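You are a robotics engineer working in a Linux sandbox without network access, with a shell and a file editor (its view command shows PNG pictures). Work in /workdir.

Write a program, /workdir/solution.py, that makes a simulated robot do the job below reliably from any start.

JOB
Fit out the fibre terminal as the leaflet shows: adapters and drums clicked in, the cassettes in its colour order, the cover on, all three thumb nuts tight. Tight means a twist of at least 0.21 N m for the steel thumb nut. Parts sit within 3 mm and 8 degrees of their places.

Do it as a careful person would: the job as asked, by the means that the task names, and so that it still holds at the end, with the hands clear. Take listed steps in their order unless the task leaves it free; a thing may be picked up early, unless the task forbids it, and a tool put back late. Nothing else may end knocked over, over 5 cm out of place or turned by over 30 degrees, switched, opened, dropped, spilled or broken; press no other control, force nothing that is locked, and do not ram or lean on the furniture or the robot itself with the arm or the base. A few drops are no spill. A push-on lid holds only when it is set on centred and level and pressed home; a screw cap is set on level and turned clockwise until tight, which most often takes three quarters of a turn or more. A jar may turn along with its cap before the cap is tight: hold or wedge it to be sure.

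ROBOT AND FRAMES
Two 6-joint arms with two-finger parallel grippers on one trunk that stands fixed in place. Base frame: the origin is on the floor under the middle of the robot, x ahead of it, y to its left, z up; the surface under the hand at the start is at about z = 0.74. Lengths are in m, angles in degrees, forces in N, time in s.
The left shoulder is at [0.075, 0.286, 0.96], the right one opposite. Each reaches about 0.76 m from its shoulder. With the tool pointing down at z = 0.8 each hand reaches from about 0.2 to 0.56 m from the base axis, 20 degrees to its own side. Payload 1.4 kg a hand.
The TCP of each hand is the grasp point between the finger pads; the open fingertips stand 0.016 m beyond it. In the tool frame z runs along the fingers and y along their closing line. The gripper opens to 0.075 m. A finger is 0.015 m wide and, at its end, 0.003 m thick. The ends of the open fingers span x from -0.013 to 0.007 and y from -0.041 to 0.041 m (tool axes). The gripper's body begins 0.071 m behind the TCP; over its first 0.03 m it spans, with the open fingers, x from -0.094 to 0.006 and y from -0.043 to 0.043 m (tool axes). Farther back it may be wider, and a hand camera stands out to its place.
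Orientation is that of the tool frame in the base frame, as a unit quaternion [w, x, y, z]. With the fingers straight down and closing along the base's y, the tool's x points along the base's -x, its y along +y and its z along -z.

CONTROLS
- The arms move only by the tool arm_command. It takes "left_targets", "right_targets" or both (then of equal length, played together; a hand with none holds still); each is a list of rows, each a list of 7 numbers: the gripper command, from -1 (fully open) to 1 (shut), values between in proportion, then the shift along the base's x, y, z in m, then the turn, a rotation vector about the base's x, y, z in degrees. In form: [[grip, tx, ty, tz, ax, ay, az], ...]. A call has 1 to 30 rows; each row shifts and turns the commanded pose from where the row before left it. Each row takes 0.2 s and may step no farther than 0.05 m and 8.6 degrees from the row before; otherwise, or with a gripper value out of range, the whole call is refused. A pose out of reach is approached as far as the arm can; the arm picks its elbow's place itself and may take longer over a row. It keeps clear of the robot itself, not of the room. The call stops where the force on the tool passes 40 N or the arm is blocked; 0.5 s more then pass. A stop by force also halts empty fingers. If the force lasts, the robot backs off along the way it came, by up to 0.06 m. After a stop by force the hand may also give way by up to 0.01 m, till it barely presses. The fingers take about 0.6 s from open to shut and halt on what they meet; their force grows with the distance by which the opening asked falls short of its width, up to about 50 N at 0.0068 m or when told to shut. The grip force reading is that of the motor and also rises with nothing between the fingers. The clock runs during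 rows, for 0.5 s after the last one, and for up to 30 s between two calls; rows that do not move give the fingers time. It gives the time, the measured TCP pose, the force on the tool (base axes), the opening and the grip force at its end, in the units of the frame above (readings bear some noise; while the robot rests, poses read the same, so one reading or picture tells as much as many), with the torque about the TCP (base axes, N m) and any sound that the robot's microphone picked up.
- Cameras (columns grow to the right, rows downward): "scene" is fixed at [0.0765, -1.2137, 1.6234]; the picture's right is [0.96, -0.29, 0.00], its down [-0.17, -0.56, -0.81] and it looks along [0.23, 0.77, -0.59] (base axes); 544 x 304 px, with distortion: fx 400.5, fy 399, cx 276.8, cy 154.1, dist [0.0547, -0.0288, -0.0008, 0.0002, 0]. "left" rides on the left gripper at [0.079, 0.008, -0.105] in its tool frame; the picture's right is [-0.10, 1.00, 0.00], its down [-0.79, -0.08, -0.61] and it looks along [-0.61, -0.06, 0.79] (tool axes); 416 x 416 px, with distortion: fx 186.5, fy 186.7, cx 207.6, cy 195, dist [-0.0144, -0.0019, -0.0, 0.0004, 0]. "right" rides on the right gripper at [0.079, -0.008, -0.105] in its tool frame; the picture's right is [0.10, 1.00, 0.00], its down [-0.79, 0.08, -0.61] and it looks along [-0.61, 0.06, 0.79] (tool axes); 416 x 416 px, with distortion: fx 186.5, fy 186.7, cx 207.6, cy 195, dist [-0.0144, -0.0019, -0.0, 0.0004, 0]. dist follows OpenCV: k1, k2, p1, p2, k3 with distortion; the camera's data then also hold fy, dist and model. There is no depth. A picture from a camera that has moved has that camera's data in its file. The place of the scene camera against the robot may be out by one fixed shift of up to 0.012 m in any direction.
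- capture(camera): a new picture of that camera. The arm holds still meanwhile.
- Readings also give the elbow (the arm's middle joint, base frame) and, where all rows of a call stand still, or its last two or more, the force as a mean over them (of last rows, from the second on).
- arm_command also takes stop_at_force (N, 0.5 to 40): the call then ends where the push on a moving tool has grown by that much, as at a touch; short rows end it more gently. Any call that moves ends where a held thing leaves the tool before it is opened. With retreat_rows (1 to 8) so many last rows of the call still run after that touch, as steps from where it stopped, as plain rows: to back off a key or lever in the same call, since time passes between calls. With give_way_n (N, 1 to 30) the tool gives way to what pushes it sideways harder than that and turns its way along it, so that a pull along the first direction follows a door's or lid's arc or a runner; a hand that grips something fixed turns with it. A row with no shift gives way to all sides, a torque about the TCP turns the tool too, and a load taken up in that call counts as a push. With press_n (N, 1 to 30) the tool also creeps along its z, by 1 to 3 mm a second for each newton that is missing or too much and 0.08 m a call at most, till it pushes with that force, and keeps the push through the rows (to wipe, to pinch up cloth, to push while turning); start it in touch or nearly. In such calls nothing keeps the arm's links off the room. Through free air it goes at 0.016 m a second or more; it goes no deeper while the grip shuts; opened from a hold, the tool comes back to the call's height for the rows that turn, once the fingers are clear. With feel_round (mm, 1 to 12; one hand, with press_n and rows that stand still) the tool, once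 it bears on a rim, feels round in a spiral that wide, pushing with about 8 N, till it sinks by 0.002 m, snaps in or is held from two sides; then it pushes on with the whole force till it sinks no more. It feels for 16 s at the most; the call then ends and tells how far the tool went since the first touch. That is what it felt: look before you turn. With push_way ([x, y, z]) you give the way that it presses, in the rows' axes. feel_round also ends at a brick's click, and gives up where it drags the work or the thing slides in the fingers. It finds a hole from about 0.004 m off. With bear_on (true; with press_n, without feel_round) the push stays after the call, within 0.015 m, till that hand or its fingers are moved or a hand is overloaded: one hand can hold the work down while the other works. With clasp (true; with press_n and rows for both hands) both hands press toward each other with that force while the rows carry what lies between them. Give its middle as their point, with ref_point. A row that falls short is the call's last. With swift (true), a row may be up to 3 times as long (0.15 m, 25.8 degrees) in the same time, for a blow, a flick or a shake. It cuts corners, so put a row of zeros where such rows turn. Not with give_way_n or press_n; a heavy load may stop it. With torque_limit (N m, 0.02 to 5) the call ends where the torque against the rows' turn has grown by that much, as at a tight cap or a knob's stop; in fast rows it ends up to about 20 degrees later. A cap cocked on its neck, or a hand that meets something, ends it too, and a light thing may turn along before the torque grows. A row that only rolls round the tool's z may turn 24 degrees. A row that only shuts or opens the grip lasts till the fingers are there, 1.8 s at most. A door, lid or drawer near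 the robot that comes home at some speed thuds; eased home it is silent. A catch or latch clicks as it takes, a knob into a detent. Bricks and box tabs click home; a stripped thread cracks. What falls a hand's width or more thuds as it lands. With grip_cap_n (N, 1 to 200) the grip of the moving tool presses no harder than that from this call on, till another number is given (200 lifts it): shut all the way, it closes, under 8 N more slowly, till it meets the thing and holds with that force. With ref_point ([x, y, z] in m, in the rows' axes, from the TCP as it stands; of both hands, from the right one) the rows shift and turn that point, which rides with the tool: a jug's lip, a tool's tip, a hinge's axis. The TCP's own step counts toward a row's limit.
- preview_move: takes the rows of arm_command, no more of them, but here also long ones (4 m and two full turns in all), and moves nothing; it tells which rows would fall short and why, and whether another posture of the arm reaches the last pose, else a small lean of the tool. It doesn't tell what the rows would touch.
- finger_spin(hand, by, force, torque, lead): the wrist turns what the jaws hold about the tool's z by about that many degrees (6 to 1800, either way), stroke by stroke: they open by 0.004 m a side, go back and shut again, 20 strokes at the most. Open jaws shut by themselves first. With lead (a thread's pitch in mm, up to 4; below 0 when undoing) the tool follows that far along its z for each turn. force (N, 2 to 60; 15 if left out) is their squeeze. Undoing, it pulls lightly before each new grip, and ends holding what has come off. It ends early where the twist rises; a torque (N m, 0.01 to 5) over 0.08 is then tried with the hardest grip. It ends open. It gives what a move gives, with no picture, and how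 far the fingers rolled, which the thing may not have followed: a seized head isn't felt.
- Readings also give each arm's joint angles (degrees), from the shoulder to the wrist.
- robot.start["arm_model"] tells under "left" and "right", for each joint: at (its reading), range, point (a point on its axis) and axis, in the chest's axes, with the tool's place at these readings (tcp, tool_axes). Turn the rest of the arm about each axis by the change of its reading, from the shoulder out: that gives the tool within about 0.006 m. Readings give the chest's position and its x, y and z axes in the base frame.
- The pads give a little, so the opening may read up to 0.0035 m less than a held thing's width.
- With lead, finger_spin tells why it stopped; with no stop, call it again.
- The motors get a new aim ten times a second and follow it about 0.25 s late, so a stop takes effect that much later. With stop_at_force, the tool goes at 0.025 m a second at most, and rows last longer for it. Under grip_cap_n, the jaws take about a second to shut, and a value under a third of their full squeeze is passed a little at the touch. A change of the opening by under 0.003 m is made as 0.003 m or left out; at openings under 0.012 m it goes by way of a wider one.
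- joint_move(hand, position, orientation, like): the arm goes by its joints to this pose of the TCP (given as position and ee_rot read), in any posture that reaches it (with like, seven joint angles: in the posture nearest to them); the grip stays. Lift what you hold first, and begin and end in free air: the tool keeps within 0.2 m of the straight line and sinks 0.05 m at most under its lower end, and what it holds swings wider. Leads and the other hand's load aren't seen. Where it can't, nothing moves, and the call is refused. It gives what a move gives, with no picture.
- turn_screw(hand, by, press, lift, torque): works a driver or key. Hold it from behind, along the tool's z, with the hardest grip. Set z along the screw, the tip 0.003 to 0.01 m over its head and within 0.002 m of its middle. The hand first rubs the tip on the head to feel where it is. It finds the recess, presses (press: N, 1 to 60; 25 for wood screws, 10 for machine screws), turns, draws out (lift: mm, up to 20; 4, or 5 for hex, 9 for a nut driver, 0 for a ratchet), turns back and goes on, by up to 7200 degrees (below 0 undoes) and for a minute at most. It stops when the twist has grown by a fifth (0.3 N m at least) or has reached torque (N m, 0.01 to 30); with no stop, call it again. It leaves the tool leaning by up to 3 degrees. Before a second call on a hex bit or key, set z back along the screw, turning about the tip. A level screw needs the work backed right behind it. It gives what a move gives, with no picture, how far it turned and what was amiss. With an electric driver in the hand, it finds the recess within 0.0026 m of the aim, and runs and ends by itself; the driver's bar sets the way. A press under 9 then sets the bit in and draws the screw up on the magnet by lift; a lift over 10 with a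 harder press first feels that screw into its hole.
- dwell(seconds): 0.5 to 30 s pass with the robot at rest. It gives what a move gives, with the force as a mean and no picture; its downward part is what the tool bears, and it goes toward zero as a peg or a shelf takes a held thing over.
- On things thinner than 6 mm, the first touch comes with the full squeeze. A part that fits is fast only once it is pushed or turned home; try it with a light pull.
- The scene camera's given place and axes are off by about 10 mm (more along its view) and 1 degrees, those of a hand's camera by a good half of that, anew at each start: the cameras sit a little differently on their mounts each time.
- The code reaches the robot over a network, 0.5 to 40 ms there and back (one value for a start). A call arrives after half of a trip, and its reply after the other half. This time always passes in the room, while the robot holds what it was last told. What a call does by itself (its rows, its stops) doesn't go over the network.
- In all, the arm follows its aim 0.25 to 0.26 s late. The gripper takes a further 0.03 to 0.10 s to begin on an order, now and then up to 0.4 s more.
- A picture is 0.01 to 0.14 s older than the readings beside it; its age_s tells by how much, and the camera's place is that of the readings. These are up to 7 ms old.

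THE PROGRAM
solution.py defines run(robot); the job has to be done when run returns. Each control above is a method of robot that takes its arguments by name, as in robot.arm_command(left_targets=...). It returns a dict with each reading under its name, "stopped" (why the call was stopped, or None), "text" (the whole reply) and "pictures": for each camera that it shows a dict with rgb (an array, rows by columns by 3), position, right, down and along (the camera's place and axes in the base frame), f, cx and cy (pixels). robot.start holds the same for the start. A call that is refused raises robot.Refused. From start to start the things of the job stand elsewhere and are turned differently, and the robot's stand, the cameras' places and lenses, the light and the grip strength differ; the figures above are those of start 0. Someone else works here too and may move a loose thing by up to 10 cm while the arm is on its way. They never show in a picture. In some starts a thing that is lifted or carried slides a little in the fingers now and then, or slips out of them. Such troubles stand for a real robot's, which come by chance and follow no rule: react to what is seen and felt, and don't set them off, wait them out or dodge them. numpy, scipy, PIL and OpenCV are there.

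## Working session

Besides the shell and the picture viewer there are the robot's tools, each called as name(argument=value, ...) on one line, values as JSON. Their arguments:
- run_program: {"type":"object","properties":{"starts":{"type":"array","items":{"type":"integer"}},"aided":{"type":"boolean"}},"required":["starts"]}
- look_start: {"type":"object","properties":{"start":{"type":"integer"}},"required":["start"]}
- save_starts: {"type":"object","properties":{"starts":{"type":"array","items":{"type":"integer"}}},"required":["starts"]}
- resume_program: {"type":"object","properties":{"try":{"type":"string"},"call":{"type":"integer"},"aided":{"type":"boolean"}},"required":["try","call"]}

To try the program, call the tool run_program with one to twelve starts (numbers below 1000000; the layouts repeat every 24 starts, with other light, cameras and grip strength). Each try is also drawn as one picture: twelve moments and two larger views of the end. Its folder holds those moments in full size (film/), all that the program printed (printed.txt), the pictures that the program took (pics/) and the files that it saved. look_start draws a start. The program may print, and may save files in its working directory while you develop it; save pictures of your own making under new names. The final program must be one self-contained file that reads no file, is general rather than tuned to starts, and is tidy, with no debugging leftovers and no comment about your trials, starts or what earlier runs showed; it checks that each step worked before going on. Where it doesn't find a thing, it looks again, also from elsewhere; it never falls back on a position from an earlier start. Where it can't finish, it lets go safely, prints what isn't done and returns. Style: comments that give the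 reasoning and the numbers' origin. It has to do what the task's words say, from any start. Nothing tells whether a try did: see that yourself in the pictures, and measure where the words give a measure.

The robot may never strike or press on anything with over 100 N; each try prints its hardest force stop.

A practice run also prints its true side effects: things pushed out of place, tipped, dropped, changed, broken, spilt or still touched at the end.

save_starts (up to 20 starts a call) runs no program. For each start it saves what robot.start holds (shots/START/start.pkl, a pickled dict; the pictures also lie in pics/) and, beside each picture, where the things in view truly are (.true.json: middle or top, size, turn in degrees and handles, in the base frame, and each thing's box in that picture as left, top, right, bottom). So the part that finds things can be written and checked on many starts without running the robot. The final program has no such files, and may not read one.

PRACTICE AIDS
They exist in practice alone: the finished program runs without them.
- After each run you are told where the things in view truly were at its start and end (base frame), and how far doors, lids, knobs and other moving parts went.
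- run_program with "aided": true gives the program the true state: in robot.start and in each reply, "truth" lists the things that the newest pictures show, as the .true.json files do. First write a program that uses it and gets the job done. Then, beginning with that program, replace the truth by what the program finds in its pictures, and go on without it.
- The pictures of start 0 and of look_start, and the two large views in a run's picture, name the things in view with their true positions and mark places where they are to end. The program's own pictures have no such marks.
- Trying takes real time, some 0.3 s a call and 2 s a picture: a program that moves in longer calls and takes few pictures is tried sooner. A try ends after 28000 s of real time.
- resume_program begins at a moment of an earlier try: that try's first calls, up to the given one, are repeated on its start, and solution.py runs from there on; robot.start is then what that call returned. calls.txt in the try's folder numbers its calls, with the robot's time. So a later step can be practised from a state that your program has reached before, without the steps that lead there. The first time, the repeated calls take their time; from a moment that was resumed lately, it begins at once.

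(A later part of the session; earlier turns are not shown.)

```bash
cd /workdir; cat src/f_bench.py
```

```text
# --------------------------------------------------------------- the bench

CROSSING = 112  # least height of a hand between places: the handle of the fitted cover is 90 high
FARTHEST = 800  # from a shoulder: the fingertips of a stretched arm get no farther over the table
SURE = 0.57  # true sightings of a part from close by score over 0.6, chance fits under 0.55


def misplaced(A, B):
    """How far the housing's corners lie apart at two poses, or at one and each of many."""
    return np.linalg.norm(apply(A, HOUSING.corners) - apply(B, HOUSING.corners), axis=-1).max(-1)


def same_heading(kind, before, after):
    """The turn that leaves a part's looks as they are, and brings its heading nearest to the one before."""
    turn = yaw_of(before) - yaw_of(after)
    return turn if kind.round else np.pi * np.round(turn / np.pi)


class Thing:
    """A part, at a pose on the bench or on its seat in the housing, or a fixture.

    The pose of a fallen part is an upright stand-in with the same middle and top.
    """

    def __init__(self, kind, pose, proven=False):
        self.kind, self.pose, self.seat = kind, pose, None
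        self.proven = proven  # whether close pictures have left no doubt of it
        self.held = False
        self.former = []  # poses that it was moved away from
        self.lie = None  # of a fallen part: its true pose in the stand-in's axes
        self.base = None  # what it has fallen onto, if not the table: the housing or the loose cover

    @property
    def ground(self):
        return 0.0 if not self.base else LID if self.base.kind is COVER else FLOOR

    @property
    def fallen(self):
        return self.lie is not None

    @property
    def place(self):
        """Its true pose, whichever way up it lies."""
        return self.pose @ self.lie if self.fallen else self.pose

    def gap(self, kind, poses):
        """Room in plan view between this thing and one of that kind at each pose, up to 80 mm."""
        room = np.minimum(self.kind.beyond(self.pose, poses[:, :3, 3]) - kind.radius, 80)
        near = room < 80
        inside = room[near] + kind.radius - kind.half.min()
        room[near] = np.minimum(kind.beyond(poses[near], apply(self.pose, self.kind.outline)).min(-1), inside)
        return np.minimum(room, 80)

    def hinders(self, kind, path, room):
        """Whether one of that kind comes nearer on its path than this room, and nearer than at its start."""
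        gaps = self.gap(kind, path)
        return gaps.min() < min(room, gaps[0] - 2)


class Bench:
    """What is known of the work place, and how the cameras find it out."""

    def __init__(self, robot):
        self.arms = [Arm(robot, name) for name in SHOULDERS]
        self.housing = Thing(HOUSING, flat(540, 0))  # only where to look first
        self.things = []
        self.mirages = []  # things that a closer look did not find
        self.tumbled = set()  # kinds of which the missing part may lie any way up
        self.fixtures = [Thing(TRUNK, np.eye(4))]
        self.strip = self.leaflet = self.table = None
        self.parked = set()
        self.surveys = 0

    @property
    def time(self):
        return max(arm.time for arm in self.arms)

    @property
    def loose(self):
        return [thing for thing in self.things if not (thing.seat or thing.held or thing.base)]

    @property
    def missing(self):
        return [kind for kind in KINDS if sum(thing.kind is kind for thing in self.things) < kind.count]

    @property
    def bases(self):
        """What a falling part may come to rest on."""
        return [self.housing] + [thing for thing in self.things if thing.kind is COVER and not thing.held]

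    def set_housing(self, pose):
        for thing in self.things:
            if thing.seat or thing.base is self.housing:
                thing.pose = pose @ (thing.seat.pose if thing.seat else inverse(self.housing.pose) @ thing.pose)
        self.housing.pose = pose

    def assign(self, seat, thing):
        seat.thing, seat.fast, seat.tries, seat.turns = thing, False, 0, THREAD
        thing.seat, thing.pose = seat, self.housing.pose @ seat.pose

    def forget(self, thing):
        self.things.remove(thing)
        if thing.seat:
            thing.seat.thing, thing.seat.fast = None, False

    def obstacles(self, *but):
        return [t for t in [self.housing] + self.things + self.fixtures if t not in but and not t.held]

    def screens(self, *but):
        """Things that may hide others from a camera."""
        return [(t.kind.shape, t.place) for t in self.things if t not in but and not t.held and t.kind is not COVER]

    def on_table(self, kind, poses):
        """How far the footprint lies inside the table's edges at each pose."""
        corners = apply(poses, kind.outline if kind.round else kind.corners)[..., :2]
        return np.minimum(corners - self.table[0], self.table[1] - corners).min((-1, -2))

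    def clearance(self, arm, poses, opening, obstacles, own=None, lean=0.04):
        """The least room round the hand at each pose, beyond a margin, up to 8 mm.

        The margin is 1.5 mm at the fingertips and grows with the distance from
        them, for a tool that leans two degrees more than it should. If the hand comes
        for a part of its own, nothing else may be between the jaws or hide it from the camera;
        but to get at one that has fallen onto something, the fingers may even brush that.
        """
        points = hand_points(opening, arm.mount)
        solid = len(points)
        if own and not own.base:
            jaws = np.transpose(mesh((-5, 5), span(opening / 2, 4), [10]))
            points = np.vstack([points, jaws, np.linspace((0, 0, -8), arm.mount[:3, 3], 16)])
        margin = (-1.5 if own and own.base else 1.5) + lean * np.linalg.norm(points - TIP[:3, 3], axis=1)
        world = apply(poses, points)
        room = np.where(points[:, 2] < 0, world[..., 2], np.inf)
        for thing in obstacles:
            hull = thing.kind.hull
            if len(poses) and apart(poses, thing.pose).min() < hull.radius + 200:
                local = apply(inverse(thing.place), world)
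                near = ((local > hull.low - 15) & (local < hull.high + 15)).all(-1)
                near[:, solid:] &= thing is not own
                room[near] = np.minimum(room[near], hull.distance(local[near]))
        return np.minimum((room - margin).min(1), 8)

    # ---- moving a camera about

    def look(self, arm):
        return arm.look([(t.kind.hull if t.kind is COVER else t.kind.shape, t.place) for t in self.obstacles()])

    def travel(self, arm, goal, opening=None):
        """Take one hand to a pose, with the other out of its way."""
        for other in self.arms:
            if other is not arm:
                self.park(other)
        self.parked.discard(arm)
        # At the crossing height the leaflet has leant 40 mm back from its foot.
        fence = apply(self.leaflet.pose, LEAFLET.outline)[:, 0].min() + 20 if self.leaflet else np.inf
        arm.cross(goal, CROSSING, fence, opening)

    def park(self, arm):
        if arm not in self.parked:
            arm.cross(frame([270, 420 * arm.side, 230], pointing(25 * DEG * arm.side, 0)), CROSSING, np.inf)
            self.parked.add(arm)

    def vantages(self, arm, target, distances):
        """Poses that show the target from these distances, 16 degrees from the tool's z,
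        in the half of the picture that the fingers leave free; also their tilts and rolls."""
        heading = np.arctan2(*(target - arm.shoulder)[1::-1])
        yaw, tilt, roll, distance = mesh(heading + span(30, 30) * DEG, np.arange(0, 41, 8) * DEG,
                                         span(90, 30) * DEG, distances)
        R = pointing(yaw, tilt, roll)
        sight = arm.mount[:3, 3] + np.outer(distance, [-np.sin(16 * DEG), 0, np.cos(16 * DEG)])
        poses = frame(target - np.einsum("nij,nj->ni", R, sight), R)
        good = (arm.leeway(poses) > 5) & (poses[:, 2, 3] > CROSSING) & (poses[:, 1, 3] * arm.side > -170)
        good[good] = self.clearance(arm, raised(poses[good], -25), WIDEST, self.obstacles()) > 5
        return poses[good], tilt[good], roll[good]

    def look_at(self, arm, target, distance, turn=0.0):
        """A picture of the target from as steeply above as may be, with a roll near turn (degrees)."""
        poses, tilt, roll = self.vantages(arm, np.asarray(target, float), np.multiply(distance, [1, 1.2, 1.5, 1.9]))
        if not len(poses):
            raise Trouble(f"the {arm.name} camera cannot get a view")
        far = np.linalg.norm(poses[:, :3, 3] - target, axis=1)
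        same = np.linalg.norm((poses @ arm.mount - arm.tool @ arm.mount)[:, :3, 3], axis=1) < 25  # as the last one
        best = poses[np.argmin(tilt / DEG + 0.25 * abs(roll / DEG - turn) + 0.15 * far + 20 * same)]
        self.travel(arm, best, None if arm.thing else WIDEST)
        return self.look(arm)

    def nearest_arm(self, point):
        return min(self.arms, key=lambda arm: abs(arm.shoulder[1] - point[1]) + 80 * (arm in self.parked))

    # ---- the housing, and the arms' errors

    @property
    def covered(self):
        return any(thing.seat and thing.kind is COVER for thing in self.things)

    def sight_housing(self, shot, reach, others=()):
        """The housing as this picture shows it near where it is expected, or None."""
        # The cover dims the housing's own edges, so under it the coloured parts are fitted too.
        # In milky reflections as few as 0.4 of all edges are then found, and 0.3 by chance.
        dimmed = 0.16 * (self.covered or any(thing.held and thing.kind is COVER for thing in self.things))
        inside = [thing for thing in self.things if dimmed and thing.seat and (thing.seat.fast or thing.kind is COVER)]
        shape = assembly(*(thing.seat for thing in inside))
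        others = self.screens(*inside) + list(others)
        best = (None, 0)
        for reach in sorted({reach, 25}):
            pose, share = refind_housing(shot, self.housing.pose, reach, others, shape=shape)
            DEV.fit(shot, 'closed' if self.covered else 'housing', pose, share)  #dbg
            DEV('housing', DEV.six(step_to(self.housing.pose, pose)), share)  #dbg
            # A fit that barely moves the housing needs less evidence than one that does.
            moved_by = misplaced(pose, self.housing.pose)
            level = not self.table or (abs(pose[2, 3]) < 12 and pose[2, 2] > np.cos(3 * DEG))
            merit = level * (share + dimmed - (0.54 if moved_by < 7 else 0.63))
            best = max(best, (pose, merit), key=lambda result: result[1])
            if merit > 0.14 + dimmed / 2:
                break
        return best[0]

    def seek_housing(self, arm):
        """Look for the housing from one place after another; the picture and its pose in it."""
        for dx, dy, turn in ((0, 0, 0), (0, 0, -60), (-70, 50, 30), (70, -50, -30), (-70, -70, 0), (70, 70, 60)):
            shot = self.look_at(arm, self.housing.pose[:3, 3] + [dx, dy, 0], 360, turn * arm.side)
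            pose = self.sight_housing(shot, 25)
            if pose is None:
                pose = self.find_by_cover(shot) if self.covered else find_housing(shot)
            if pose is not None:
                self.set_housing(levelled(pose))
                return shot, pose
        raise Trouble("the housing is not to be seen")

    def find_by_cover(self, shot):
        """The closed housing's pose, or None. The cover's labels at least tell where to look next."""
        match, cover = (spot(shot, COVER, RIM) or [(0, None)])[0]
        if match < 0.8:
            return None
        self.set_housing(levelled(cover @ flat(0, 0, same_heading(COVER, self.housing.pose, cover))))
        return self.sight_housing(shot, 25)

    def calibrate(self):
        """Find each arm's joint offsets from views of the housing in very different postures."""
        sightings = []
        for arm in self.arms:
            shot = Shot(arm.robot.start["pictures"][arm.name], arm)
            arm.balance = arm.balance * shot.white_balance()
            arm.find_fingers([shot])
        for arm in self.arms:
            shot, pose = self.seek_housing(arm)
            own = [(shot, inverse(shot.pose) @ pose)]
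            poses = self.vantages(arm, self.housing.pose[:3, 3], (270, 350))[0]
            angles = backward(arm.shoulder, poses)[0] * [3, 2, 2, 1.5, 1.5, 0.5]  # by their usual ranges
            chosen = [np.linalg.norm(angles - angles.mean(0), axis=1).argmax()]
            while len(chosen) < 7:
                chosen.append(np.linalg.norm(angles[:, None] - angles[chosen], axis=2).min(1).argmax())
            for i in sorted(chosen, key=lambda i: angles[i, 5] * arm.side):
                self.fit_arms(sightings + own)
                self.travel(arm, poses[i])
                shot = self.look(arm)
                pose = self.sight_housing(shot, 25)
                pose = find_housing(shot) if pose is None else pose
                if pose is not None:
                    own.append((shot, inverse(shot.pose) @ pose))
            arm.find_fingers([shot for shot, _ in own])
            sightings += own
        self.fit_arms(sightings)

    def fit_arms(self, sightings):
        """Joint offsets, camera leans and the housing's place that best explain the sightings.

        A sighting is good to about 1 mm and 0.25 degrees, and one far off counts for little.
        Offsets are expected within 3 degrees, a camera's lean about the fingertips within 0.4.
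        """
        def unpack(x):
            for arm, part in zip(self.arms, x[3:].reshape(2, 9)):
                arm.offsets, arm.lean = part[:6], part[6:]
            return flat(*x[:3])

        def misses(x):
            housing = unpack(x)
            steps = [step_to(housing, shot.arm.true_pose(shot.q) @ shot.arm.mount @ seen) for shot, seen in sightings]
            steps = np.array(steps) / np.repeat([1, 0.25 * DEG], 3)
            size = (steps ** 2).mean(1, keepdims=True) / 6 + 1e-9
            steps *= np.sqrt(np.log1p(size) / size)
            return np.r_[steps.ravel(), x[3:] / np.tile(np.repeat([3, 0.4], [6, 3]) * DEG, 2)]

        x = np.concatenate([self.housing.pose[:2, 3], [yaw_of(self.housing.pose)]]
                           + [np.r_[arm.offsets, arm.lean] for arm in self.arms])
        result = least_squares(misses, x, x_scale=np.r_[100, 100, np.ones(19)], method="lm", xtol=1e-4, ftol=1e-4)
        self.set_housing(unpack(result.x))
        DEV('fit_arms', len(sightings), result.x[:2], result.x[2:] / DEG, 'rms', np.sqrt((result.fun[:-18].reshape(-1, 6) ** 2).mean(1)))  #dbg

    # ---- the table and the loose parts

    def survey(self):
        """Pictures of the whole table. Each further survey takes them from other places."""
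        x, y, turn = ((0, 0, 0), (-50, 70, 60), (50, -60, -60), (0, 110, -30))[self.surveys % 4]
        self.surveys += 1
        places = ((500, 130), (340, 130), (340, 400), (500, 400), (660, 400), (660, 130))
        return [self.look_at(arm, [a + x, (b + y) * arm.side, 0], 330, turn)
                for arm in sorted(self.arms, key=lambda arm: arm in self.parked) for a, b in places]

    def map_table(self, shots):
        """Find the table's edges, the dark strip and the leaflet, steep views counting most."""
        xs, ys = np.arange(150, 1000, 3), np.arange(-800, 800, 3)

        def level(z):
            return np.stack(np.broadcast_arrays(xs[:, None], ys, z), -1)

        def share(colour, z):
            grid, votes, weights = level(z), 0, 1e-4
            for shot in shots:
                way = shot.pose[:3, 3] - grid
                weight = shot.shows(grid) * (way[..., 2] / np.linalg.norm(way, axis=-1)) ** 8
                votes = votes + weight * shot.sample(shot.pixels(grid), shot.colours[colour].astype(np.float32))
                weights = weights + weight
            return votes / weights

        bare = share("table", 0)
        front = xs[np.argmax(bare[:, abs(ys) < 450].mean(1) > 0.5)]
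        sides = ys[bare[(xs > front) & (xs < front + 450)].mean(0) > 0.5]
        self.table = [[front, sides.min()], [front + 640, sides.max()]]
        # The strip lies along the front edge, and the leaflet stands at the back. Unlike
        # the black parts, the strip is narrow; and nowhere along it does the table show.
        depth = (xs[:, None] - front) * (ys > sides.min() + 20) * (ys < sides.max() - 20)
        depth = depth * (HOUSING.beyond(self.housing.pose, level(0)) > 15)
        flanks = np.roll(bare, 6, 0) * np.roll(bare, -6, 0)
        narrow = share("black", STRIP.height) * (0.3 + flanks) + 0.5 * share("green", 17) - 1.5 * bare
        narrow = np.where((depth > 30) & (depth < 130), narrow, -1)
        self.strip = Thing(STRIP, best_oblong(narrow, xs, ys, STRIP.half - [0, 2], (6, 12), 90 + span(4, 1)))
        taken = (1 - 2 * bare) * (depth > 390) * (depth < 640)
        self.leaflet = Thing(LEAFLET, best_oblong(taken, xs, ys, LEAFLET.half - [5, 0], (0, 20), -90 + span(12, 1.5)))
        self.fixtures[1:] = [self.strip, self.leaflet]
        DEV('table', np.ravel(self.table), 'strip', DEV.xyw(self.strip.pose), 'leaflet', DEV.xyw(self.leaflet.pose))  #dbg

    def rests(self, kind, pose):
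        """How a part at about this pose may be lying: as it is or, if it is an adapter,
        flat on the table, flat across the strip, or leaning on the strip's end."""
        along, across, _ = (inverse(self.strip.pose) @ pose)[:3, 3]
        past_end = abs(along) - STRIP.half[0]
        if kind not in (SINGLE, TWIN) or abs(across) > 20 or past_end > 25:
            return [pose]
        square = yaw_of(pose) + wrapped(yaw_of(self.strip.pose) - yaw_of(pose), np.pi)
        rests = [flat(*pose[:2, 3], yaw, STRIP.height) for yaw in (yaw_of(pose), square) if past_end < 10]
        if past_end > -15:
            outward = np.sign(along * np.cos(square - yaw_of(self.strip.pose)))
            rests += [flat(*pose[:2, 3], square, 6) @ frame(R=rot(1, outward * tilt * DEG)) for tilt in (16, 25)]
        return rests + [levelled(pose)] * bool(past_end > 0)

    def sight(self, shot, kind, pose, reach, others, akin=True):
        """A loose part's pose in a picture, within reach of a guess, and how sure that is (up to 1).

        It is sought by its colours and, as glare may bleach them, then by its edges.
        """
        poses = around(pose, span(reach, max(2, reach / 10)), [0] if kind.round else span(reach / 2, 3))
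        found = self.sight_at(shot, kind, best_painted(shot, kind, poses, others, akin)[0], others, akin)
        if found[1] < SURE and reach > 5:
            pose = poses[shot.scan(kind.shape, poses, others).argmax()]
            found = max(found, self.sight_at(shot, kind, pose, others, akin), key=lambda result: result[1])
        return found

    def sight_at(self, shot, kind, pose, others, akin):
        results = []
        for rest in self.rests(kind, pose):
            level = rest[2, 2] > np.cos(8 * DEG)
            rest = slid_along_view(shot, pose, step_to(pose, rest))
            turns = [0] if kind.round else span(min(8, 400 / kind.radius), 1.5)
            poses = around(rest, span(4, max(1, kind.radius / 80)), turns)
            found, share = shot.search(kind.shape, poses, STANDING if level else LEANING, others)
            match = paint_match(shot, kind, found[None], others, akin)[0][0]
            DEV.fit(shot, kind.name, found, share, f'm{match:.2f}')  #dbg
            # The fit may have drifted along the view, and a round part's turn means nothing.
            found = slid_along_view(shot, found, np.r_[found[:3, :3].T @ UP * (rest - found)[2, 3], 0, 0, 0])
            found = frame(found[:3, 3], rest[:3, :3]) if kind.round else levelled(found, rest[2, 3]) if level else found
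            # Edges and colours should agree, but very good edges will do alone. The cover's are faint.
            share += 0.15 * (kind is COVER)
            results.append((found, np.clip(match + 0.1, share - 0.3, share) + 0.05 * level))
        return max(results, key=lambda result: result[1])

    def take_stock(self, shots, least=0.0, close=False):
        """Add the parts that these pictures show, with at least this merit, and that are not yet known.

        A true part shows in most of the pictures that have its place in view, though up to
        30 mm elsewhere; steep views count most.
        """
        def weight(shot, pose):
            return (1 + (apart(shot.pose, pose) / shot.pose[2, 3]) ** 2) ** -2

        def namesakes(pose):
            near = [min(spots[shot], key=lambda s: apart(s[1], pose), default=None) for shot in shots]
            return [(shot, s) for shot, s in zip(shots, near) if s and apart(s[1], pose) < 30]

        def support(pose):
            votes = {shot: match for shot, (match, _) in namesakes(pose)}
            views = [shot for shot in shots if shot in votes or paint_match(shot, kind, pose[None], screens)[1][0] > 1]
            weights = [weight(shot, pose) for shot in views]
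            return np.average([votes.get(shot, 0) for shot in views] + [0], weights=weights + [0.1])

        def claim(pose):
            for shot, taken in namesakes(pose):
                spots[shot] = [s for s in spots[shot] if s is not taken]

        def trust(pose):
            return 0.6 ** sum(t.kind is kind and apart(t.pose, pose) < 20 for t in self.mirages)

        # Upside down, a small part has much the same colours, so it is left to a closer search.
        for kind in (kind for kind in self.missing if kind not in self.tumbled):
            known = [thing for thing in self.things if thing.kind is kind]
            screens = self.screens(*known) + [(HOUSING.shape, self.housing.pose)]
            spots = {shot: spot(shot, kind, 0, screens) for shot in shots}
            for thing in known:
                claim(thing.pose)
            found = []
            while len(found) < kind.count - len(known) + 2:
                rated = [(support(pose) * match ** 0.5 * trust(pose), weight(shot, pose), shot, pose)
                         for shot in shots for match, pose in spots[shot] if self.is_vacant(kind, pose)]
                score, _, shot, pose = max(rated, key=lambda r: r[0] * r[1] ** 0.3, default=(0, 0, 0, 0))
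                if score < 0.25:
                    break
                claim(pose)
                pose, sureness = self.sight(shot, kind, pose, 4, screens, akin=False)
                DEV.stock(kind, score, pose, sureness)  #dbg
                if sureness > max(0.42, least / score):
                    found.append((score * sureness, Thing(kind, pose, proven=close and sureness > 0.8)))
            for _, thing in sorted(found, key=lambda f: -f[0]):
                if kind in self.missing and self.is_vacant(kind, thing.pose):
                    self.things.append(thing)

    def is_vacant(self, kind, pose):
        """Whether a part could lie here: on the table, and not in something else."""
        others = [t for t in self.obstacles() if t is not self.strip or kind not in (SINGLE, TWIN)]
        return self.on_table(kind, pose) > -15 - kind.radius / 4 and all(
            t.gap(kind, pose[None])[0] > -7 - kind.radius / 8 and t.kind.beyond(t.pose, pose[:3, 3]) > 6
            for t in others)

    # ---- fallen parts

    def clues(self, shots, kind, but=None):
        """The first picture that shows the housing places it, and the others are brought into agreement."""
        sightings = [(shot, self.sight_housing(shot, 15))
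                     for shot in shots if shot.shows(self.housing.pose[None, :3, 3])[0]]
        for i, (shot, pose) in enumerate(sighting for sighting in sightings if sighting[1] is not None):
            self.set_housing(self.housing.pose if i else levelled(pose))
            shot.pose, shot.tool = self.housing.pose @ inverse(pose) @ [shot.pose, shot.tool]
        return [Clues(shot, kind, self.obstacles(but)) for shot in shots]

    def suspects(self, clues, place, reach, count):
        """Points within reach of a place where a fallen part may be, the likeliest first."""
        kind = clues[0].kind
        points = np.transpose(mesh(span(reach, 4), span(reach, 4), (8, 16, 26, 38, 52, 68, 84))) + place
        points = points[((points[:, :2] > self.table[0]) & (points[:, :2] < self.table[1])).all(1)]
        points = points[np.min([apart(frame(points), frame(arm.shoulder)) for arm in self.arms], 0) < FARTHEST]
        low, high = np.transpose(resting_heights(self.bases, points))
        points = points[(points[:, 2] > low) & (points[:, 2] < high + 15)]
        points = points[LEAFLET.beyond(self.leaflet.pose, points) > -20]
        votes, views = np.sum([clue.votes(points) for clue in clues], 0)
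        scores, found = votes / (views + 1) - points[:, 2] / 1500, []
        for mirage in (thing for thing in self.mirages if thing.kind is kind and thing.fallen):
            scores[apart(frame(points), mirage.pose) < 15] *= 0.6
        while len(found) < count and scores.max(initial=0) > 0.1:
            found.append(points[scores.argmax()])
            DEV('suspect', found[-1], scores.max())  #dbg
            scores[np.linalg.norm((points - found[-1]) * [1, 1, 0.4], axis=1) < 8 + kind.radius] = 0
        return found

    def hunt(self, kind, place, shots):
        """The pose of a fallen part in pictures of a place from three sides, or None.

        Steel hardly stands out from the housing, but round parts are quick to try at many places.
        True finds are more than 0.5 sure in the two better pictures, chance fits less.
        """
        clues = self.clues(shots, kind)
        points = self.suspects(clues, place, 140, 14 if kind.round else 3)
        # A chance fit may outdo the true one at first sight, so the likeliest point gets a second trial alone.
        for tried in (points, points[:1])[:len(points)]:
            pose = best_lie(clues, tried, all_attitudes(kind), max(6, 0.4 * kind.radius), self.bases)
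            DEV('lie', kind.name, DEV.xyw(pose), [round(float(clue.sureness(pose)), 2) for clue in clues])  #dbg
            if np.mean(sorted(clue.sureness(pose) for clue in clues)[1:]) > 0.5:
                return pose
        return None

    def sight_fallen(self, shot, thing, reach):
        """Like sight, for the stand-in of a fallen part."""
        clue, = self.clues([shot], thing.kind, thing)
        lie, offsets = thing.place, span(reach - 4, 10)
        middle = apply(lie, thing.kind.middle)
        pose = best_lie([clue], middle + patch(offsets, offsets, 0), [lie[:3, :3]], 6, self.bases)
        return moved(thing.pose, apply(pose, thing.kind.middle) - middle), clue.sureness(pose) + 0.12
```

```bash
cd /workdir; cat src/d_vision.py
```

```text
# ---------------------------------------------------------------- pictures

# Spreads (mm, radians) of what is known about a pose before a picture is fitted.
UNKNOWN = np.array([50, 50, 50, 0.3, 0.3, 0.3])
STANDING = np.array([50, 50, 1.0, 0.004, 0.004, 1.0])
LEANING = np.array([50, 50, 1.0, 0.15, 0.15, 1.0])
TABLE_COLOUR = np.array([160.0, 183, 190])  # in white light
# What will do to know a part again from close by, where the hand shades it and steel mirrors the hand.
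AKIN = dict(orange="warm", brown="warm", yellow="warm", steel="grey")


class Shot:
    """One picture of a hand camera, with the state of its arm and the known things that hide the table."""

    def __init__(self, picture, arm, clutter=()):
        self.clutter = clutter
        self.rgb = np.ascontiguousarray(picture["rgb"])
        self.size = np.array(self.rgb.shape[1::-1])
        self.focal = np.array([picture["f"], picture["fy"]])
        self.centre = np.array([picture["cx"], picture["cy"]])
        self.lens = np.array(picture["dist"], float)
        self.arm, self.q, self.opening = arm, arm.q.copy(), arm.opening
        self.refresh()

    def refresh(self):
        """Work out the camera's place anew, from what is now known about the arm."""
        self.tool = self.arm.true_pose(self.q)
        self.pose = self.tool @ self.arm.mount
        self._fingers = self._grain = self._image = self._colours = None

    @property
    def reddened(self):
        """Whether the camera's cast makes the red run over even on the table."""
        return self.arm.balance[0] < 0.65

    @property
    def image(self):
        if self._image is None:
            # A channel that has run over may be as bright as the others.
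            image = (self.rgb * self.arm.balance).astype(np.float32)
            full = np.repeat(image.max(2, keepdims=True), 3, 2)
            if self.reddened:  # red then follows from the other two, as it does for the table and for yellow
                step = cv2.GaussianBlur(image[..., 1] - image[..., 2], (0, 0), 1)
                full[..., 0] = np.maximum(image[..., 0], image[..., 1] + np.minimum(0.6 * step, 3.3 * step))
            self._image = cv2.GaussianBlur(np.where(self.rgb > 250, full, image), (0, 0), 0.6)
        return self._image

    def ground(self):
        """Logarithms of the colours on the near part of the table, where no known thing hides it."""
        points = patch(np.arange(300, 760, 8), span(560, 8), 0)
        points = points[np.linalg.norm(points - self.pose[:3, 3], axis=1) < 2 * self.pose[2, 3]]
        u, v = self.pixels(points[self.shows(points, self.clutter)]).astype(int).T
        return np.log(self.image[v, u] + 10)

    def white_balance(self):
        """Gains that undo the camera's colour cast. The table is the bluest of the large surfaces."""
        light = self.ground()
        light = light[light[:, 1] > np.median(light[:, 1]) - 0.4]
        order = np.argsort(light[:, 2] - light[:, 0])
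        table = np.median(light[order[int(0.65 * len(order)):int(0.9 * len(order))]], 0)
        # Where the table's red runs over, its shaded parts tell how much that is.
        r, g, b = (np.log(np.exp(light) - 9) - np.log(np.exp(table) - 9)).T
        shaded = (abs(b - g) < 0.04) & (r < -0.03)
        if np.exp(table[0]) > 258 and shaded.any():
            table[0] += np.median((r - g)[shaded])
        gains = (TABLE_COLOUR - 10) / (np.exp(table) - 10)
        return gains / gains.prod() ** (1 / 3)

    @property
    def fingers(self):
        """Mask of the pixels that the hand itself takes up."""
        if self._fingers is None:
            mask = np.zeros(self.rgb.shape[:2], np.uint8)
            for piece in hand_pieces(self.opening):
                corners = np.clip(self.pixels(apply(self.tool, piece)), -2000, 2000)
                cv2.fillConvexPoly(mask, cv2.convexHull((corners * 8).astype(np.int32)), 1, shift=3)
            self._fingers = cv2.dilate(mask, np.ones((3, 3))) > 0
        return self._fingers

    @property
    def grain(self):
        """Edge normals as complex numbers of twice their angle, of size near 1 at a clear edge."""
        if self._grain is None:
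            gx, gy = (cv2.Sobel(self.image, -1, *d, scale=1 / 8) for d in ((1, 0), (0, 1)))
            xx, yy, xy = (cv2.GaussianBlur(g.mean(2), (0, 0), 0.5) for g in (gx * gx, gy * gy, gx * gy))
            faint = 4.0  # grey levels a pixel; the grain of a bare surface stays below it
            self._grain = (xx - yy + 2j * xy) / (xx + yy + faint ** 2) * ~self.fingers
        return self._grain

    @property
    def colours(self):
        """Masks of the colours, judged against the blue of the table to undo cast and exposure.

        The limits part the clusters that the parts' pixels form, from full glare to shade.
        """
        if self._colours is None:
            light, ground = np.log(self.image + 10), self.ground()
            r, g, b = ground.T
            table = ground[(b - r > 0.06) & (b - r < 0.35) & (abs(2 * g - r - b - 0.09) < 0.1) & (g > 4.4)]
            if len(table) > 150:
                self.arm.table_colour = np.median(table[table[:, 1] >= np.percentile(table[:, 1], 40)], 0)
            r, g, b = np.moveaxis(light - self.arm.table_colour, -1, 0)
            cool, lime, bright = b - r, g - (r + b) / 2, (r + g + b) / 3
            warm = cool < -0.32
            green = ~warm & (lime > 0.09 + 0.3 * np.maximum(cool, 0))
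            blue = ~green & (cool > 0.03) & ((lime < 0.12 * cool - 0.045) | (cool > 0.5))
            R, G, B = np.moveaxis(np.exp(light - self.arm.table_colour) * TABLE_COLOUR, -1, 0)
            yellow = warm & (G - B > 0.62 * (R - B)) & (bright > 0.1 + 0.6 * cool)
            red, dull = (cool < -0.38) & ~yellow, bright < 0.45 * cool - 0.03
            plain = ~green & ~blue & (cool > -0.38)
            either = self.reddened & warm & (self.rgb[..., 0] > 250)  # without their red, these look like yellow
            self._colours = dict(
                green=green | either, blue=blue, yellow=yellow, orange=red & ~dull | either, brown=red & dull,
                black=plain & (bright < np.where(cool < -0.06, -0.28, -0.6)),
                pale=plain & ~yellow & (cool < -0.09) & (bright > -0.28),
                table=plain & (cool > -0.08) & (bright > -0.45))
            self._colours.update(steel=self._colours["pale"], warm=warm, plain=plain, grey=plain & (cool < -0.07),
                                 light=plain & (cool < -0.07) & (bright > -0.6))
        return self._colours

    def pixels(self, points):
        local = (points - self.pose[:3, 3]) @ self.pose[:3, :3]
        depth = np.maximum(local[..., 2], 1.0)
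        x, y = local[..., 0] / depth, local[..., 1] / depth
        r = np.minimum(x * x + y * y, 4)
        k1, k2, p1, p2 = self.lens[:4]
        gain = 1 + k1 * r + k2 * r * r
        u = x * gain + 2 * p1 * x * y + p2 * (r + 2 * x * x)
        v = y * gain + 2 * p2 * x * y + p1 * (r + 2 * y * y)
        return np.stack([u, v], -1) * self.focal + self.centre

    def plan_view(self, xs, ys, z):
        """The picture laid on a level grid, and where the grid is in free view."""
        points = np.stack(np.broadcast_arrays(xs[:, None], ys, z), -1)
        return self.sample(self.pixels(points)), self.shows(points)

    def sample(self, uv, image=None):
        return cv2.remap(self.image if image is None else image, uv.astype(np.float32), None,
                         cv2.INTER_CUBIC, borderMode=cv2.BORDER_REPLICATE)

    def shows(self, points, others=()):
        """Which points are in the picture and hidden neither by the hand nor by other things."""
        uv = self.pixels(points)
        seen = (uv > 2).all(-1) & (uv < self.size - 3).all(-1)
        u, v = np.rint(uv[seen]).astype(int).T
        seen[seen] = ~self.fingers[v, u]
        for shape, pose in others:
            back = inverse(pose)
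            seen[seen] = ~shape.hides(apply(back, self.pose[:3, 3]), apply(back, points[seen]), 0.3)
        return seen

    def visible(self, shape, pose, others=()):
        edges = shape.edges(apply(inverse(pose), self.pose[:3, 3]))
        seen = self.shows(apply(pose, edges[0]), others)
        return [part[seen] for part in edges]

    def normals(self, pose, points, ways):
        """Pixels of edge points, the edges' normals there, and pixels per mm along them."""
        uv = self.pixels(apply(pose, points))
        along = self.pixels(apply(pose, points + ways)) - uv
        scale = np.linalg.norm(along, axis=-1) + 1e-9
        return uv, along[..., ::-1] * [-1, 1] / scale[..., None], scale

    def measure(self, pose, points, ways, runs, radius):
        """For each edge point: how far the picture's edge lies off it (pixels), the weight
        of that finding, and how the point moves across its edge with a step of the pose."""
        uv, normal, scale = self.normals(pose, points, ways)
        offsets = span(radius + 0.5, 0.5)
        profile = self.sample(uv[:, None] + normal[:, None] * offsets[:, None])
        slope, offsets = profile[:, 2:] - profile[:, :-2], offsets[1:-1]
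        # Averaging with the neighbours on the same edge brings out faint edges.
        joined = (runs[1:] == runs[:-1]).astype(np.float32)
        total = slope.copy()
        total[1:] += slope[:-1] * joined[:, None, None]
        total[:-1] += slope[1:] * joined[:, None, None]
        g = np.sqrt((total ** 2).mean(2)) / (1 + np.r_[0, joined] + np.r_[joined, 0])[:, None]
        peak = (g[:, 1:-1] >= g[:, :-2]) & (g[:, 1:-1] > np.maximum(g[:, 2:], 2))
        appeal = peak * np.sqrt(g[:, 1:-1]) * np.exp(-0.5 * (offsets[1:-1] / (0.6 * radius)) ** 2)
        best, row, found = appeal.argmax(1) + 1, np.arange(len(g)), peak.any(1)
        a, b, c = g[row, best - 1], g[row, best], g[row, best + 1]
        off = found * (offsets[best] + 0.25 * (a - c) / np.minimum(a - 2 * b + c, -1e-6))
        weight = found * np.minimum(b / 20, 1) * np.minimum(scale, 1)
        relative = inverse(self.pose) @ pose
        local = apply(relative, points)
        pull = normal * self.focal / local[:, 2:]
        pull = np.c_[pull, -(pull * local[:, :2]).sum(1) / local[:, 2]] @ relative[:3, :3]
        return off, weight, np.c_[pull, np.cross(points, pull)]

    def fit(self, shape, pose, spread, radii=(3, 2, 2, 1.5), others=()):
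        """The pose near the given one that lays the shape's edges on the picture's, and the
        share of its edge points that then lie within 0.8 pixel of one.

        The spread is six numbers in the shape's axes, or six steps that are each as likely.
        """
        anchor, spread = pose, np.diag(spread) if np.ndim(spread) == 1 else np.array(spread)
        prior = np.linalg.inv(spread.T @ spread)
        for i, radius in enumerate(radii):
            if i % 3 == 0:
                edges = self.visible(shape, pose, others)
            if len(edges[0]) < 12:
                return pose, 0.0
            off, weight, J = self.measure(pose, *edges, radius)
            step, back = np.zeros(6), prior @ step_to(pose, anchor)
            for width in (0.6, 0.25, 0.2, 0.2):
                w = weight / (1 + ((off - J @ step) / (radius * width)) ** 2) ** 1.5
                step = np.linalg.solve(J.T @ (J * w[:, None]) + prior, J.T @ (w * off) + back)
            pose = nudged(pose, step)
        return pose, float(np.mean((abs(off - J @ step) < 0.8) & (weight > 0)))

    def scan(self, shape, poses, others=(), most=160):
        """How well the shape's edges agree with the picture at each of many similar poses."""
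        points, ways, _ = self.visible(shape, poses[len(poses) // 2], others)
        if len(points) < 12:
            return np.zeros(len(poses))
        thinned = slice(None, None, len(points) // most + 1)
        uv, normal, _ = self.normals(poses, points[thinned], ways[thinned])
        u, v = np.moveaxis(np.clip(np.rint(uv), 0, self.size - 1).astype(int), -1, 0)
        return (self.grain[v, u] * (normal[..., 0] - 1j * normal[..., 1]) ** 2).real.mean(-1)

    def search(self, shape, poses, spread, others=(), tries=3, radii=(3, 2, 2, 1.5)):
        """Fit from the most promising of many poses; the best result and its share of edges."""
        scores = self.scan(shape, poses, others)
        corners = self.pixels(apply(poses, [shape.low, shape.high])).reshape(len(poses), -1)
        results = []
        for _ in range(tries):
            i = scores.argmax()
            results.append(self.fit(shape, poses[i], spread, radii, others))
            scores[abs(corners - corners[i]).max(1) < 3] = -1
        return max(results, key=lambda result: result[1])


def best_oblong(field, xs, ys, half, border, yaws):
    """Pose of the oblong that holds most of a field (+1 to -1 on a level grid) and
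    has least of it in a border, between the given distances, round it."""
    reach = span(np.hypot(*half) + border[1], xs[1] - xs[0])
    grid = np.stack(np.broadcast_arrays(reach[:, None], reach, 0), -1)
    found = []
    for yaw in np.multiply(yaws, DEG):
        beyond = (abs(grid @ rot(2, yaw))[..., :2] - half).max(-1)
        inside, outside = beyond < 0, (beyond > border[0]) & (beyond < border[1])
        kernel = inside / inside.sum() - 0.7 * outside / outside.sum()
        score = cv2.filter2D(field.astype(np.float32), -1, kernel.astype(np.float32), borderType=cv2.BORDER_CONSTANT)
        i, j = np.unravel_index(score.argmax(), score.shape)
        found.append((score[i, j], xs[i], ys[j], yaw))
    return flat(*max(found)[1:])


def find_housing(shot):
    """The housing's pose in a picture from above, or None.

    It is sought as a pale, colourless oblong on the blue table; the fit of its
    inner ribs and pins then tells it from the leaflet and shows how it is turned.
    """
    xs, ys = np.arange(200, 900, 6), np.arange(-500, 500, 6)
    view, seen = shot.plan_view(xs, ys, 15)
    blueness = (view[..., 2] - view[..., 0]) / (view.mean(-1) + 10)
    pale = (blueness < np.percentile(blueness[seen], 75) / 3) & (view.min(-1) > 90)
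    pale &= np.hypot(xs[:, None] - shot.pose[0, 3], ys - shot.pose[1, 3]) < 1.3 * shot.pose[2, 3] + 150
    field = np.where(pale, 1, -1) * seen * (xs[:, None] < 800)
    guess = best_oblong(field, xs, ys, HOUSING.half, (5, 25), range(0, 180, 6))
    results = [(guess, 0)]

    def attempt(pose, reach, tries):
        if results[0][1] < 0.75:
            results.append(refind_housing(shot, pose, reach, tries=tries))
            results.sort(key=lambda result: -result[1])

    # The oblong may be 50 mm off where the picture cuts a part of the housing away.
    for shift in sorted(patch(span(45, 45), span(45, 45), 0), key=np.linalg.norm):
        for quarter in range(4):
            attempt(moved(guess, shift) @ flat(0, 0, quarter * 90 * DEG), 25, 2)
    # Before calibration the table may seem tipped by 6 degrees and 25 mm too high or low.
    doubts = [sign * size * np.eye(6)[i] for i, size in ((2, 15), (3, 5 * DEG), (4, 5 * DEG)) for sign in (1, -1)]
    for (pose, _), doubt in itertools.product(results[:6], doubts):
        attempt(slid_along_view(shot, pose, doubt), 10, 1)
    pose, share = results[0]
    DEV.fit(shot, 'housing', pose, share, 'find')  #dbg
    return pose if share > 0.7 else None


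def slid_along_view(shot, pose, step):
    """The pose after a step, put back on its line of sight."""
    eye, changed = shot.pose[:3, 3], nudged(pose, step)
    sight = pose[:3, 3] - eye
    return frame(eye + sight * (changed[2, 3] - eye[2]) / sight[2], changed[:3, :3])


def refind_housing(shot, guess, reach, others=(), tries=3, shape=HOUSING.shape):
    """Fit the housing within reach (mm) and reach / 4 degrees of a guess, however it is tipped."""
    poses = around(guess, span(reach, 2.5), span(reach / 4, 1.5))
    return shot.search(shape, poses, UNKNOWN, others, tries, (6, 5, 4, 3, 2, 2, 1.5))


def paint_match(shot, kind, poses, others=(), akin=False):
    """How well the kind's colours lie at each pose, up to 1, and how much of it would be in view (1 is ample).

    Its marks should show their colours, and a border round the first should not.
    """
    def hits(colour, points):
        points = apply(poses, points)
        seen = shot.shows(points, others)
        u, v = np.moveaxis(np.rint(shot.pixels(points) * seen[..., None]).astype(int), -1, 0)
        return np.array([shot.colours[AKIN.get(colour, colour) if akin else colour][v, u] & seen, seen])

    def share(hit, seen):
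        return hit.sum(1) / np.maximum(seen.sum(1), 1), seen.mean(1)

    colour, points = kind.marks[0]
    ways = circle(24) if kind.round else circle(24) / abs(circle(24)).max(1, keepdims=True)
    border = (points.mean(0) + ways * (np.ptp(points, axis=0) / 2 + 7)) * [1, 1, 0]
    top, foot = (hits(colour, border + (LID if kind is COVER else z) * UP) for z in (kind.height, 0))
    # On the camera's side the part's flank shows, so there the border lies at its foot.
    # From close by it is less clear which side that is, and both heights have to agree.
    middle = apply(poses, [points.mean(0)])
    facing = ((apply(poses, border) - middle) * (shot.pose[:3, 3] - middle))[..., :2].sum(-1) > 0
    spill, border_seen = share(*(top & foot if akin else np.where(facing, foot, top)))
    shares, seen = np.array([share(*hits(colour, points)) for colour, points in kind.marks]).transpose(1, 0, 2)
    in_view = np.min([seen.min(0) / 0.5, seen[0] / 0.8, border_seen / 0.6], 0)
    return (shares[0] + shares.mean(0)) / 2 - 2 * spill, in_view


def best_painted(shot, kind, poses, others=(), akin=False):
    """The middle one of the poses at which the kind's colours lie best, and its match."""
    match = paint_match(shot, kind, poses, others, akin)[0]
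    best = np.flatnonzero(match > match.max() - 0.03)
    corners = apply(poses[best], kind.corners).reshape(len(best), -1)
    i = best[np.linalg.norm(corners - corners.mean(0), axis=1).argmin()]
    return poses[i], match[i]


def spot(shot, kind, z, others=()):
    """Poses at the height z where the picture shows the kind's colours, with their matches."""
    colour, points = kind.marks[0]
    middle = points.mean(0)
    size = np.sqrt(np.prod(np.ptp(points[:, :2], axis=0) + 4))
    reach = span(max(1.3 * shot.pose[2, 3], 280), 2)
    xs, ys = (shot.pose[i, 3] + reach for i in (0, 1))
    grid = np.stack(np.broadcast_arrays(xs[:, None], ys, z + middle[2]), -1)
    mask = shot.sample(shot.pixels(grid), shot.colours[colour].astype(np.float32)) * shot.shows(grid)
    blobs = cv2.GaussianBlur(mask, (0, 0), size / 7) - 0.8 * cv2.GaussianBlur(mask, (0, 0), size / 3.5)
    peaks = np.argwhere((blobs == cv2.dilate(blobs, np.ones((9, 9)))) & (blobs > 0.2))
    found = []
    for i, j in sorted(peaks, key=lambda peak: -blobs[tuple(peak)])[:2 * kind.count + 8 + 40 * shot.reddened]:
        turns = [0] if kind.round else span(175, 7) if kind is COVER else span(85, 15)
        step = max(3, size / 10)
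        poses = around(flat(xs[i], ys[j], 0, z), span(max(3 * step, 11), step), turns) @ frame(-middle * [1, 1, 0])
        pose, match = best_painted(shot, kind, poses)
        if match > 0.2:
            poses = around(pose, span(step, step / 3), [0] if kind.round else span(12, 3))
            pose = best_painted(shot, kind, poses)[0]
            match, seen = (value[0] for value in paint_match(shot, kind, pose[None], others))
            # What is half hidden, as behind the housing, has to match better.
            found += [(match, pose)] if match > (0.35 if seen > 1 else 0.6 if seen > 0.55 else 1) else []
    found.sort(key=lambda spot: -spot[0])
    return [spot for i, spot in enumerate(found) if all(apart(spot[1], p) > 1.4 * kind.radius for _, p in found[:i])]


# ------------------------------------------------------------ fallen parts

class Clues:
    """What a picture shows of a part that may lie any way up, once the known things are discounted."""

    def __init__(self, shot, kind, known):
        self.shot, self.kind = shot, kind
        self.points, self.normals, colours = kind.skin
        names, self.coats = np.unique([AKIN.get(colour, colour) for colour in colours], return_inverse=True)
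        self.paint = np.array([np.where(shot.colours[name], 1.0, -1.0) * ~shot.fingers for name in names])
        fresh = (self.paint > 0) & (names != "plain")[:, None, None]
        lines, taken = np.zeros((2, *shot.fingers.shape), np.uint8)
        for thing in known:
            outline = np.zeros_like(taken)
            corners = np.clip(shot.pixels(apply(thing.place, thing.kind.corners)), -2000, 2000)
            cv2.fillConvexPoly(outline, cv2.convexHull(corners.astype(np.int32)), 1)
            if not thing.seat and thing.kind not in (HOUSING, COVER):  # its place is less well known
                outline = cv2.dilate(outline, np.ones((9, 9)))
            colours = {*thing.kind.skin[2], *(("light", "yellow") if thing.kind is COVER else ())}
            fresh[np.isin(names, [AKIN.get(colour, colour) for colour in colours])] &= outline == 0
            if thing.kind in (HOUSING, COVER):
                edges = apply(thing.pose, shot.visible(thing.kind.shape, thing.pose)[0])
                u, v = shot.pixels(edges).round().astype(int).T
                lines[v, u] = 1
            else:
                taken |= outline
        self.fresh = fresh.any(0)
        # The shade along a wall is a broad slope, which taking off the neighbourhood's mean does away with.
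        real, imaginary = (cv2.GaussianBlur(part, (0, 0), 3) for part in (shot.grain.real, shot.grain.imag))
        grain = shot.grain - real - 1j * imaginary
        self.grain = 1.3 * grain * (1 - cv2.dilate(lines, np.ones((3, 3))))
        odd = 1.5 * abs(grain) ** 2 * (1 - cv2.dilate(lines | taken | shot.fingers, np.ones((5, 5))))
        own = cv2.dilate((self.paint[names != "plain"] > 0).any(0).astype(np.uint8), np.ones((3, 3)))
        self.hint = (odd * own + self.fresh).astype(np.float32)
        self.screens = [(thing.kind.shape, thing.place) for thing in known if thing.kind is not COVER]
        self.size = np.prod(np.ptp(self.points, axis=0)) ** (1 / 3)

    def keep_to(self, low, high):
        """Leave out the hints of all lines of sight that pass by this oblong on the table."""
        shot, (v, u) = self.shot, np.indices(self.hint.shape)
        rays = np.dstack([(np.dstack([u, v]) - shot.centre) / shot.focal, np.ones_like(u)]) @ shot.pose[:3, :3].T
        feet = shot.pose[:2, 3] - rays[..., :2] * shot.pose[2, 3] / np.minimum(rays[..., 2:], -1e-3)
        self.hint *= ((feet > low) & (feet < high)).all(-1)

    def votes(self, points):
        """How much each point looks like the part's middle, and whether it is in view."""
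        shot = self.shot
        blur = self.size / 3 * shot.focal[0] / np.linalg.norm(points - shot.pose[:3, 3], axis=1).min()
        blobs = cv2.GaussianBlur(self.hint, (0, 0), blur) - 0.5 * cv2.GaussianBlur(self.hint, (0, 0), 3 * blur)
        seen = shot.shows(points)
        u, v = np.rint(shot.pixels(points) * seen[:, None]).astype(int).T
        return np.sqrt(np.maximum(blobs[v, u], 0)) * seen, seen

    def rate(self, pose, reach):
        """How well the part's edges and colours agree with the picture within reach (mm) of
        this pose, across the line of sight, and the place of its middle where they do best."""
        shot, middle = self.shot, apply(pose, self.kind.middle)
        sight = middle - shot.pose[:3, 3]
        ways = np.linalg.svd(sight[None])[2][1:]
        shifts = np.transpose(mesh(*[span(reach, reach / 5)] * 2)) @ ways
        moves = shot.pixels(middle + shifts) - shot.pixels(middle)

        def at(uv):
            return np.rint(np.clip(uv + moves[:, None], 0, shot.size - 1)).astype(int).T[::-1]

        # Edges count by the pixels that they take up, so that more of them explain more.
        points, ways, _ = self.kind.shape.edges(apply(inverse(pose), shot.pose[:3, 3]))
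        uv, normal, _ = shot.normals(pose, points, ways)
        pixel = np.linalg.norm(sight) / shot.focal[0]
        once = np.unique(np.rint(uv * min(1, 2 * pixel) / 2) @ [1, 1j], return_index=True)[1]
        edges = ((normal[once, 0] - 1j * normal[once, 1]) ** 2 @ self.grain[tuple(at(uv[once]))]).real
        edges /= np.sqrt(len(once) * 6 * self.kind.radius / max(1, 2 * pixel))
        # Its own colours should fill its outline, and not spill over it.
        facing = -self.normals @ pose[:3, :3].T @ sight / np.linalg.norm(sight)
        front = np.flatnonzero(facing > 0.2)[::2]
        v, u = at(shot.pixels(apply(pose, self.points[front])))
        inside = facing[front] @ self.paint[self.coats[front, None], v, u]
        outward = circle(24)[:, :2]
        border = uv[(uv @ outward.T).argmax(0)]
        border = np.vstack([border + 2.5 * outward, (border + np.roll(border, 1, 0)) / 2 + 2.5 * outward])
        scores = edges + 0.3 * inside / facing[front].sum() - 0.4 * self.fresh[tuple(at(border))].mean(0)
        return scores.max(), middle + shifts[scores.argmax()]

    def sureness(self, pose):
        """The share of its edges that the picture shows, less what it lacks of its colours, and
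        more where they are not those of a known thing."""
        spread = np.repeat([2, 2 * DEG], 3)
        pose, share = self.shot.fit(self.kind.shape, pose, spread, (2, 1.5), self.screens)
        points = apply(pose, self.points)
        front = ((self.shot.pose[:3, 3] - points) * (self.normals @ pose[:3, :3].T)).sum(1) > 0
        front &= self.shot.shows(points, self.screens)
        u, v = np.rint(self.shot.pixels(points[front])).astype(int).T
        DEV.fit(self.shot, self.kind.name, pose, share, 'lie')  #dbg
        painted, fresh = np.sum([self.paint[self.coats[front], v, u] > 0, self.fresh[v, u]], 1) / (front.sum() + 1)
        return share - 0.5 * max(0.7 - painted, 0) + 0.15 * fresh


def crossing(clues, points):
    """The point nearest to the lines of sight through these, one in each picture."""
    ways = np.array([point - clue.shot.pose[:3, 3] for clue, point in zip(clues, points)])
    across = 1.002 * np.eye(3) - ways[:, :, None] * ways[:, None] / (ways ** 2).sum(1)[:, None, None]
    return np.linalg.solve(across.sum(0), np.einsum("nij,nj->i", across, points))


def resting_heights(bases, points):
    """The least and the greatest height of the underside of a part at each point: it lies on
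    the table, on the cover, or anywhere in the open housing, which is the first of the bases."""
    heights = np.zeros(np.shape(points)[:-1] + (2,)) + (0, 4)
    housing, *covers = bases
    if not any(cover.seat for cover in covers):
        heights[HOUSING.beyond(housing.pose, points) < 8] = FLOOR, 70
    for cover in covers:
        heights[COVER.beyond(cover.pose, points) < 0] = np.add(cover.pose[2, 3] + LID, (0, 4))
    return heights


def best_lie(clues, points, attitudes, reach, bases):
    """The pose of a part near one of these points, by improving on the best of these attitudes.

    On the table it lies on a face; in the housing it may lean on things, but not be in them.
    """
    kind, chance, housing = clues[0].kind, np.random.default_rng(0), bases[0].pose
    eye = np.mean([clue.shot.pose[:3, 3] for clue in clues], 0)

    def grounded(R, middle):
        lowest = middle[2] + ((kind.skin[0] - kind.middle) @ R[2]).min() - 0.5
        rise = np.clip(lowest, *resting_heights(bases, middle)) - lowest
        return middle + (eye - middle) * rise / (eye - middle)[2]

    def rated(R, middle, reach):
        pose = frame(grounded(R, middle) - R @ kind.middle, R)
        scores, places = zip(*[clue.rate(pose, reach) for clue in clues])
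        faces = [R[2, 2], np.hypot(*R[2, :2])] if kind.round else R[2]
        askew = min(np.arccos(min(np.abs(faces).max(), 1)) / DEG, 15)
        askew *= 0.002 if HOUSING.beyond(housing, middle) < 8 else 0.008
        middle = grounded(R, crossing(clues, places))
        skin = apply(inverse(housing) @ frame(middle, R), kind.skin[0][::13] - kind.middle)
        return np.mean(scores) - askew - 0.3 * np.mean(np.clip(-3 * HOUSING.hull.distance(skin), 0, 4)), R, middle

    results = [rated(R, point, reach) for point in points for R in attitudes]
    if kind.round:  # its rim may stand out more than its middle, so the first attitude is tried all round too
        results += [rated(attitudes[0], point + 2 * reach * way, reach) for point in points for way in circle(6)]
    for turn, reach, count in ((0, 3, 60), (8, 3 + reach / 10, 12), (5, 2.5, 6), (3, 2, 3), (2, 2, 1)):
        results = sorted(results, key=lambda result: -result[0])[:count]
        for i, (_, R, middle) in enumerate(results):
            results[i] = rated(R, middle, reach)
            for step in chance.normal(0, turn * DEG, (10 * bool(turn), 3)):
                _, R, middle = results[i]
                results[i] = max(results[i], rated(rot_by(step) @ R, middle, reach), key=lambda result: result[0])
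    _, R, middle = results[0]
    DEV('rate', results[0][0])  #dbg
    return frame(middle - R @ kind.middle, R)


def all_attitudes(kind):
    """Attitudes 22.5 degrees apart; those that the part's symmetry makes alike come once."""
    attitudes = []
    for lean in np.arange(9) * 22.5 * DEG:
        count = 1 if kind.round else max(1, 2 * round(4 * np.sin(lean)))
        yaws = [0] if kind.round and abs(np.sin(lean)) < 0.1 else np.arange(16) * 22.5 * DEG
        attitudes += [rot(2, yaw) @ rot(1, lean) @ rot(2, i * np.pi / count) for yaw in yaws for i in range(count)]
    return attitudes
```

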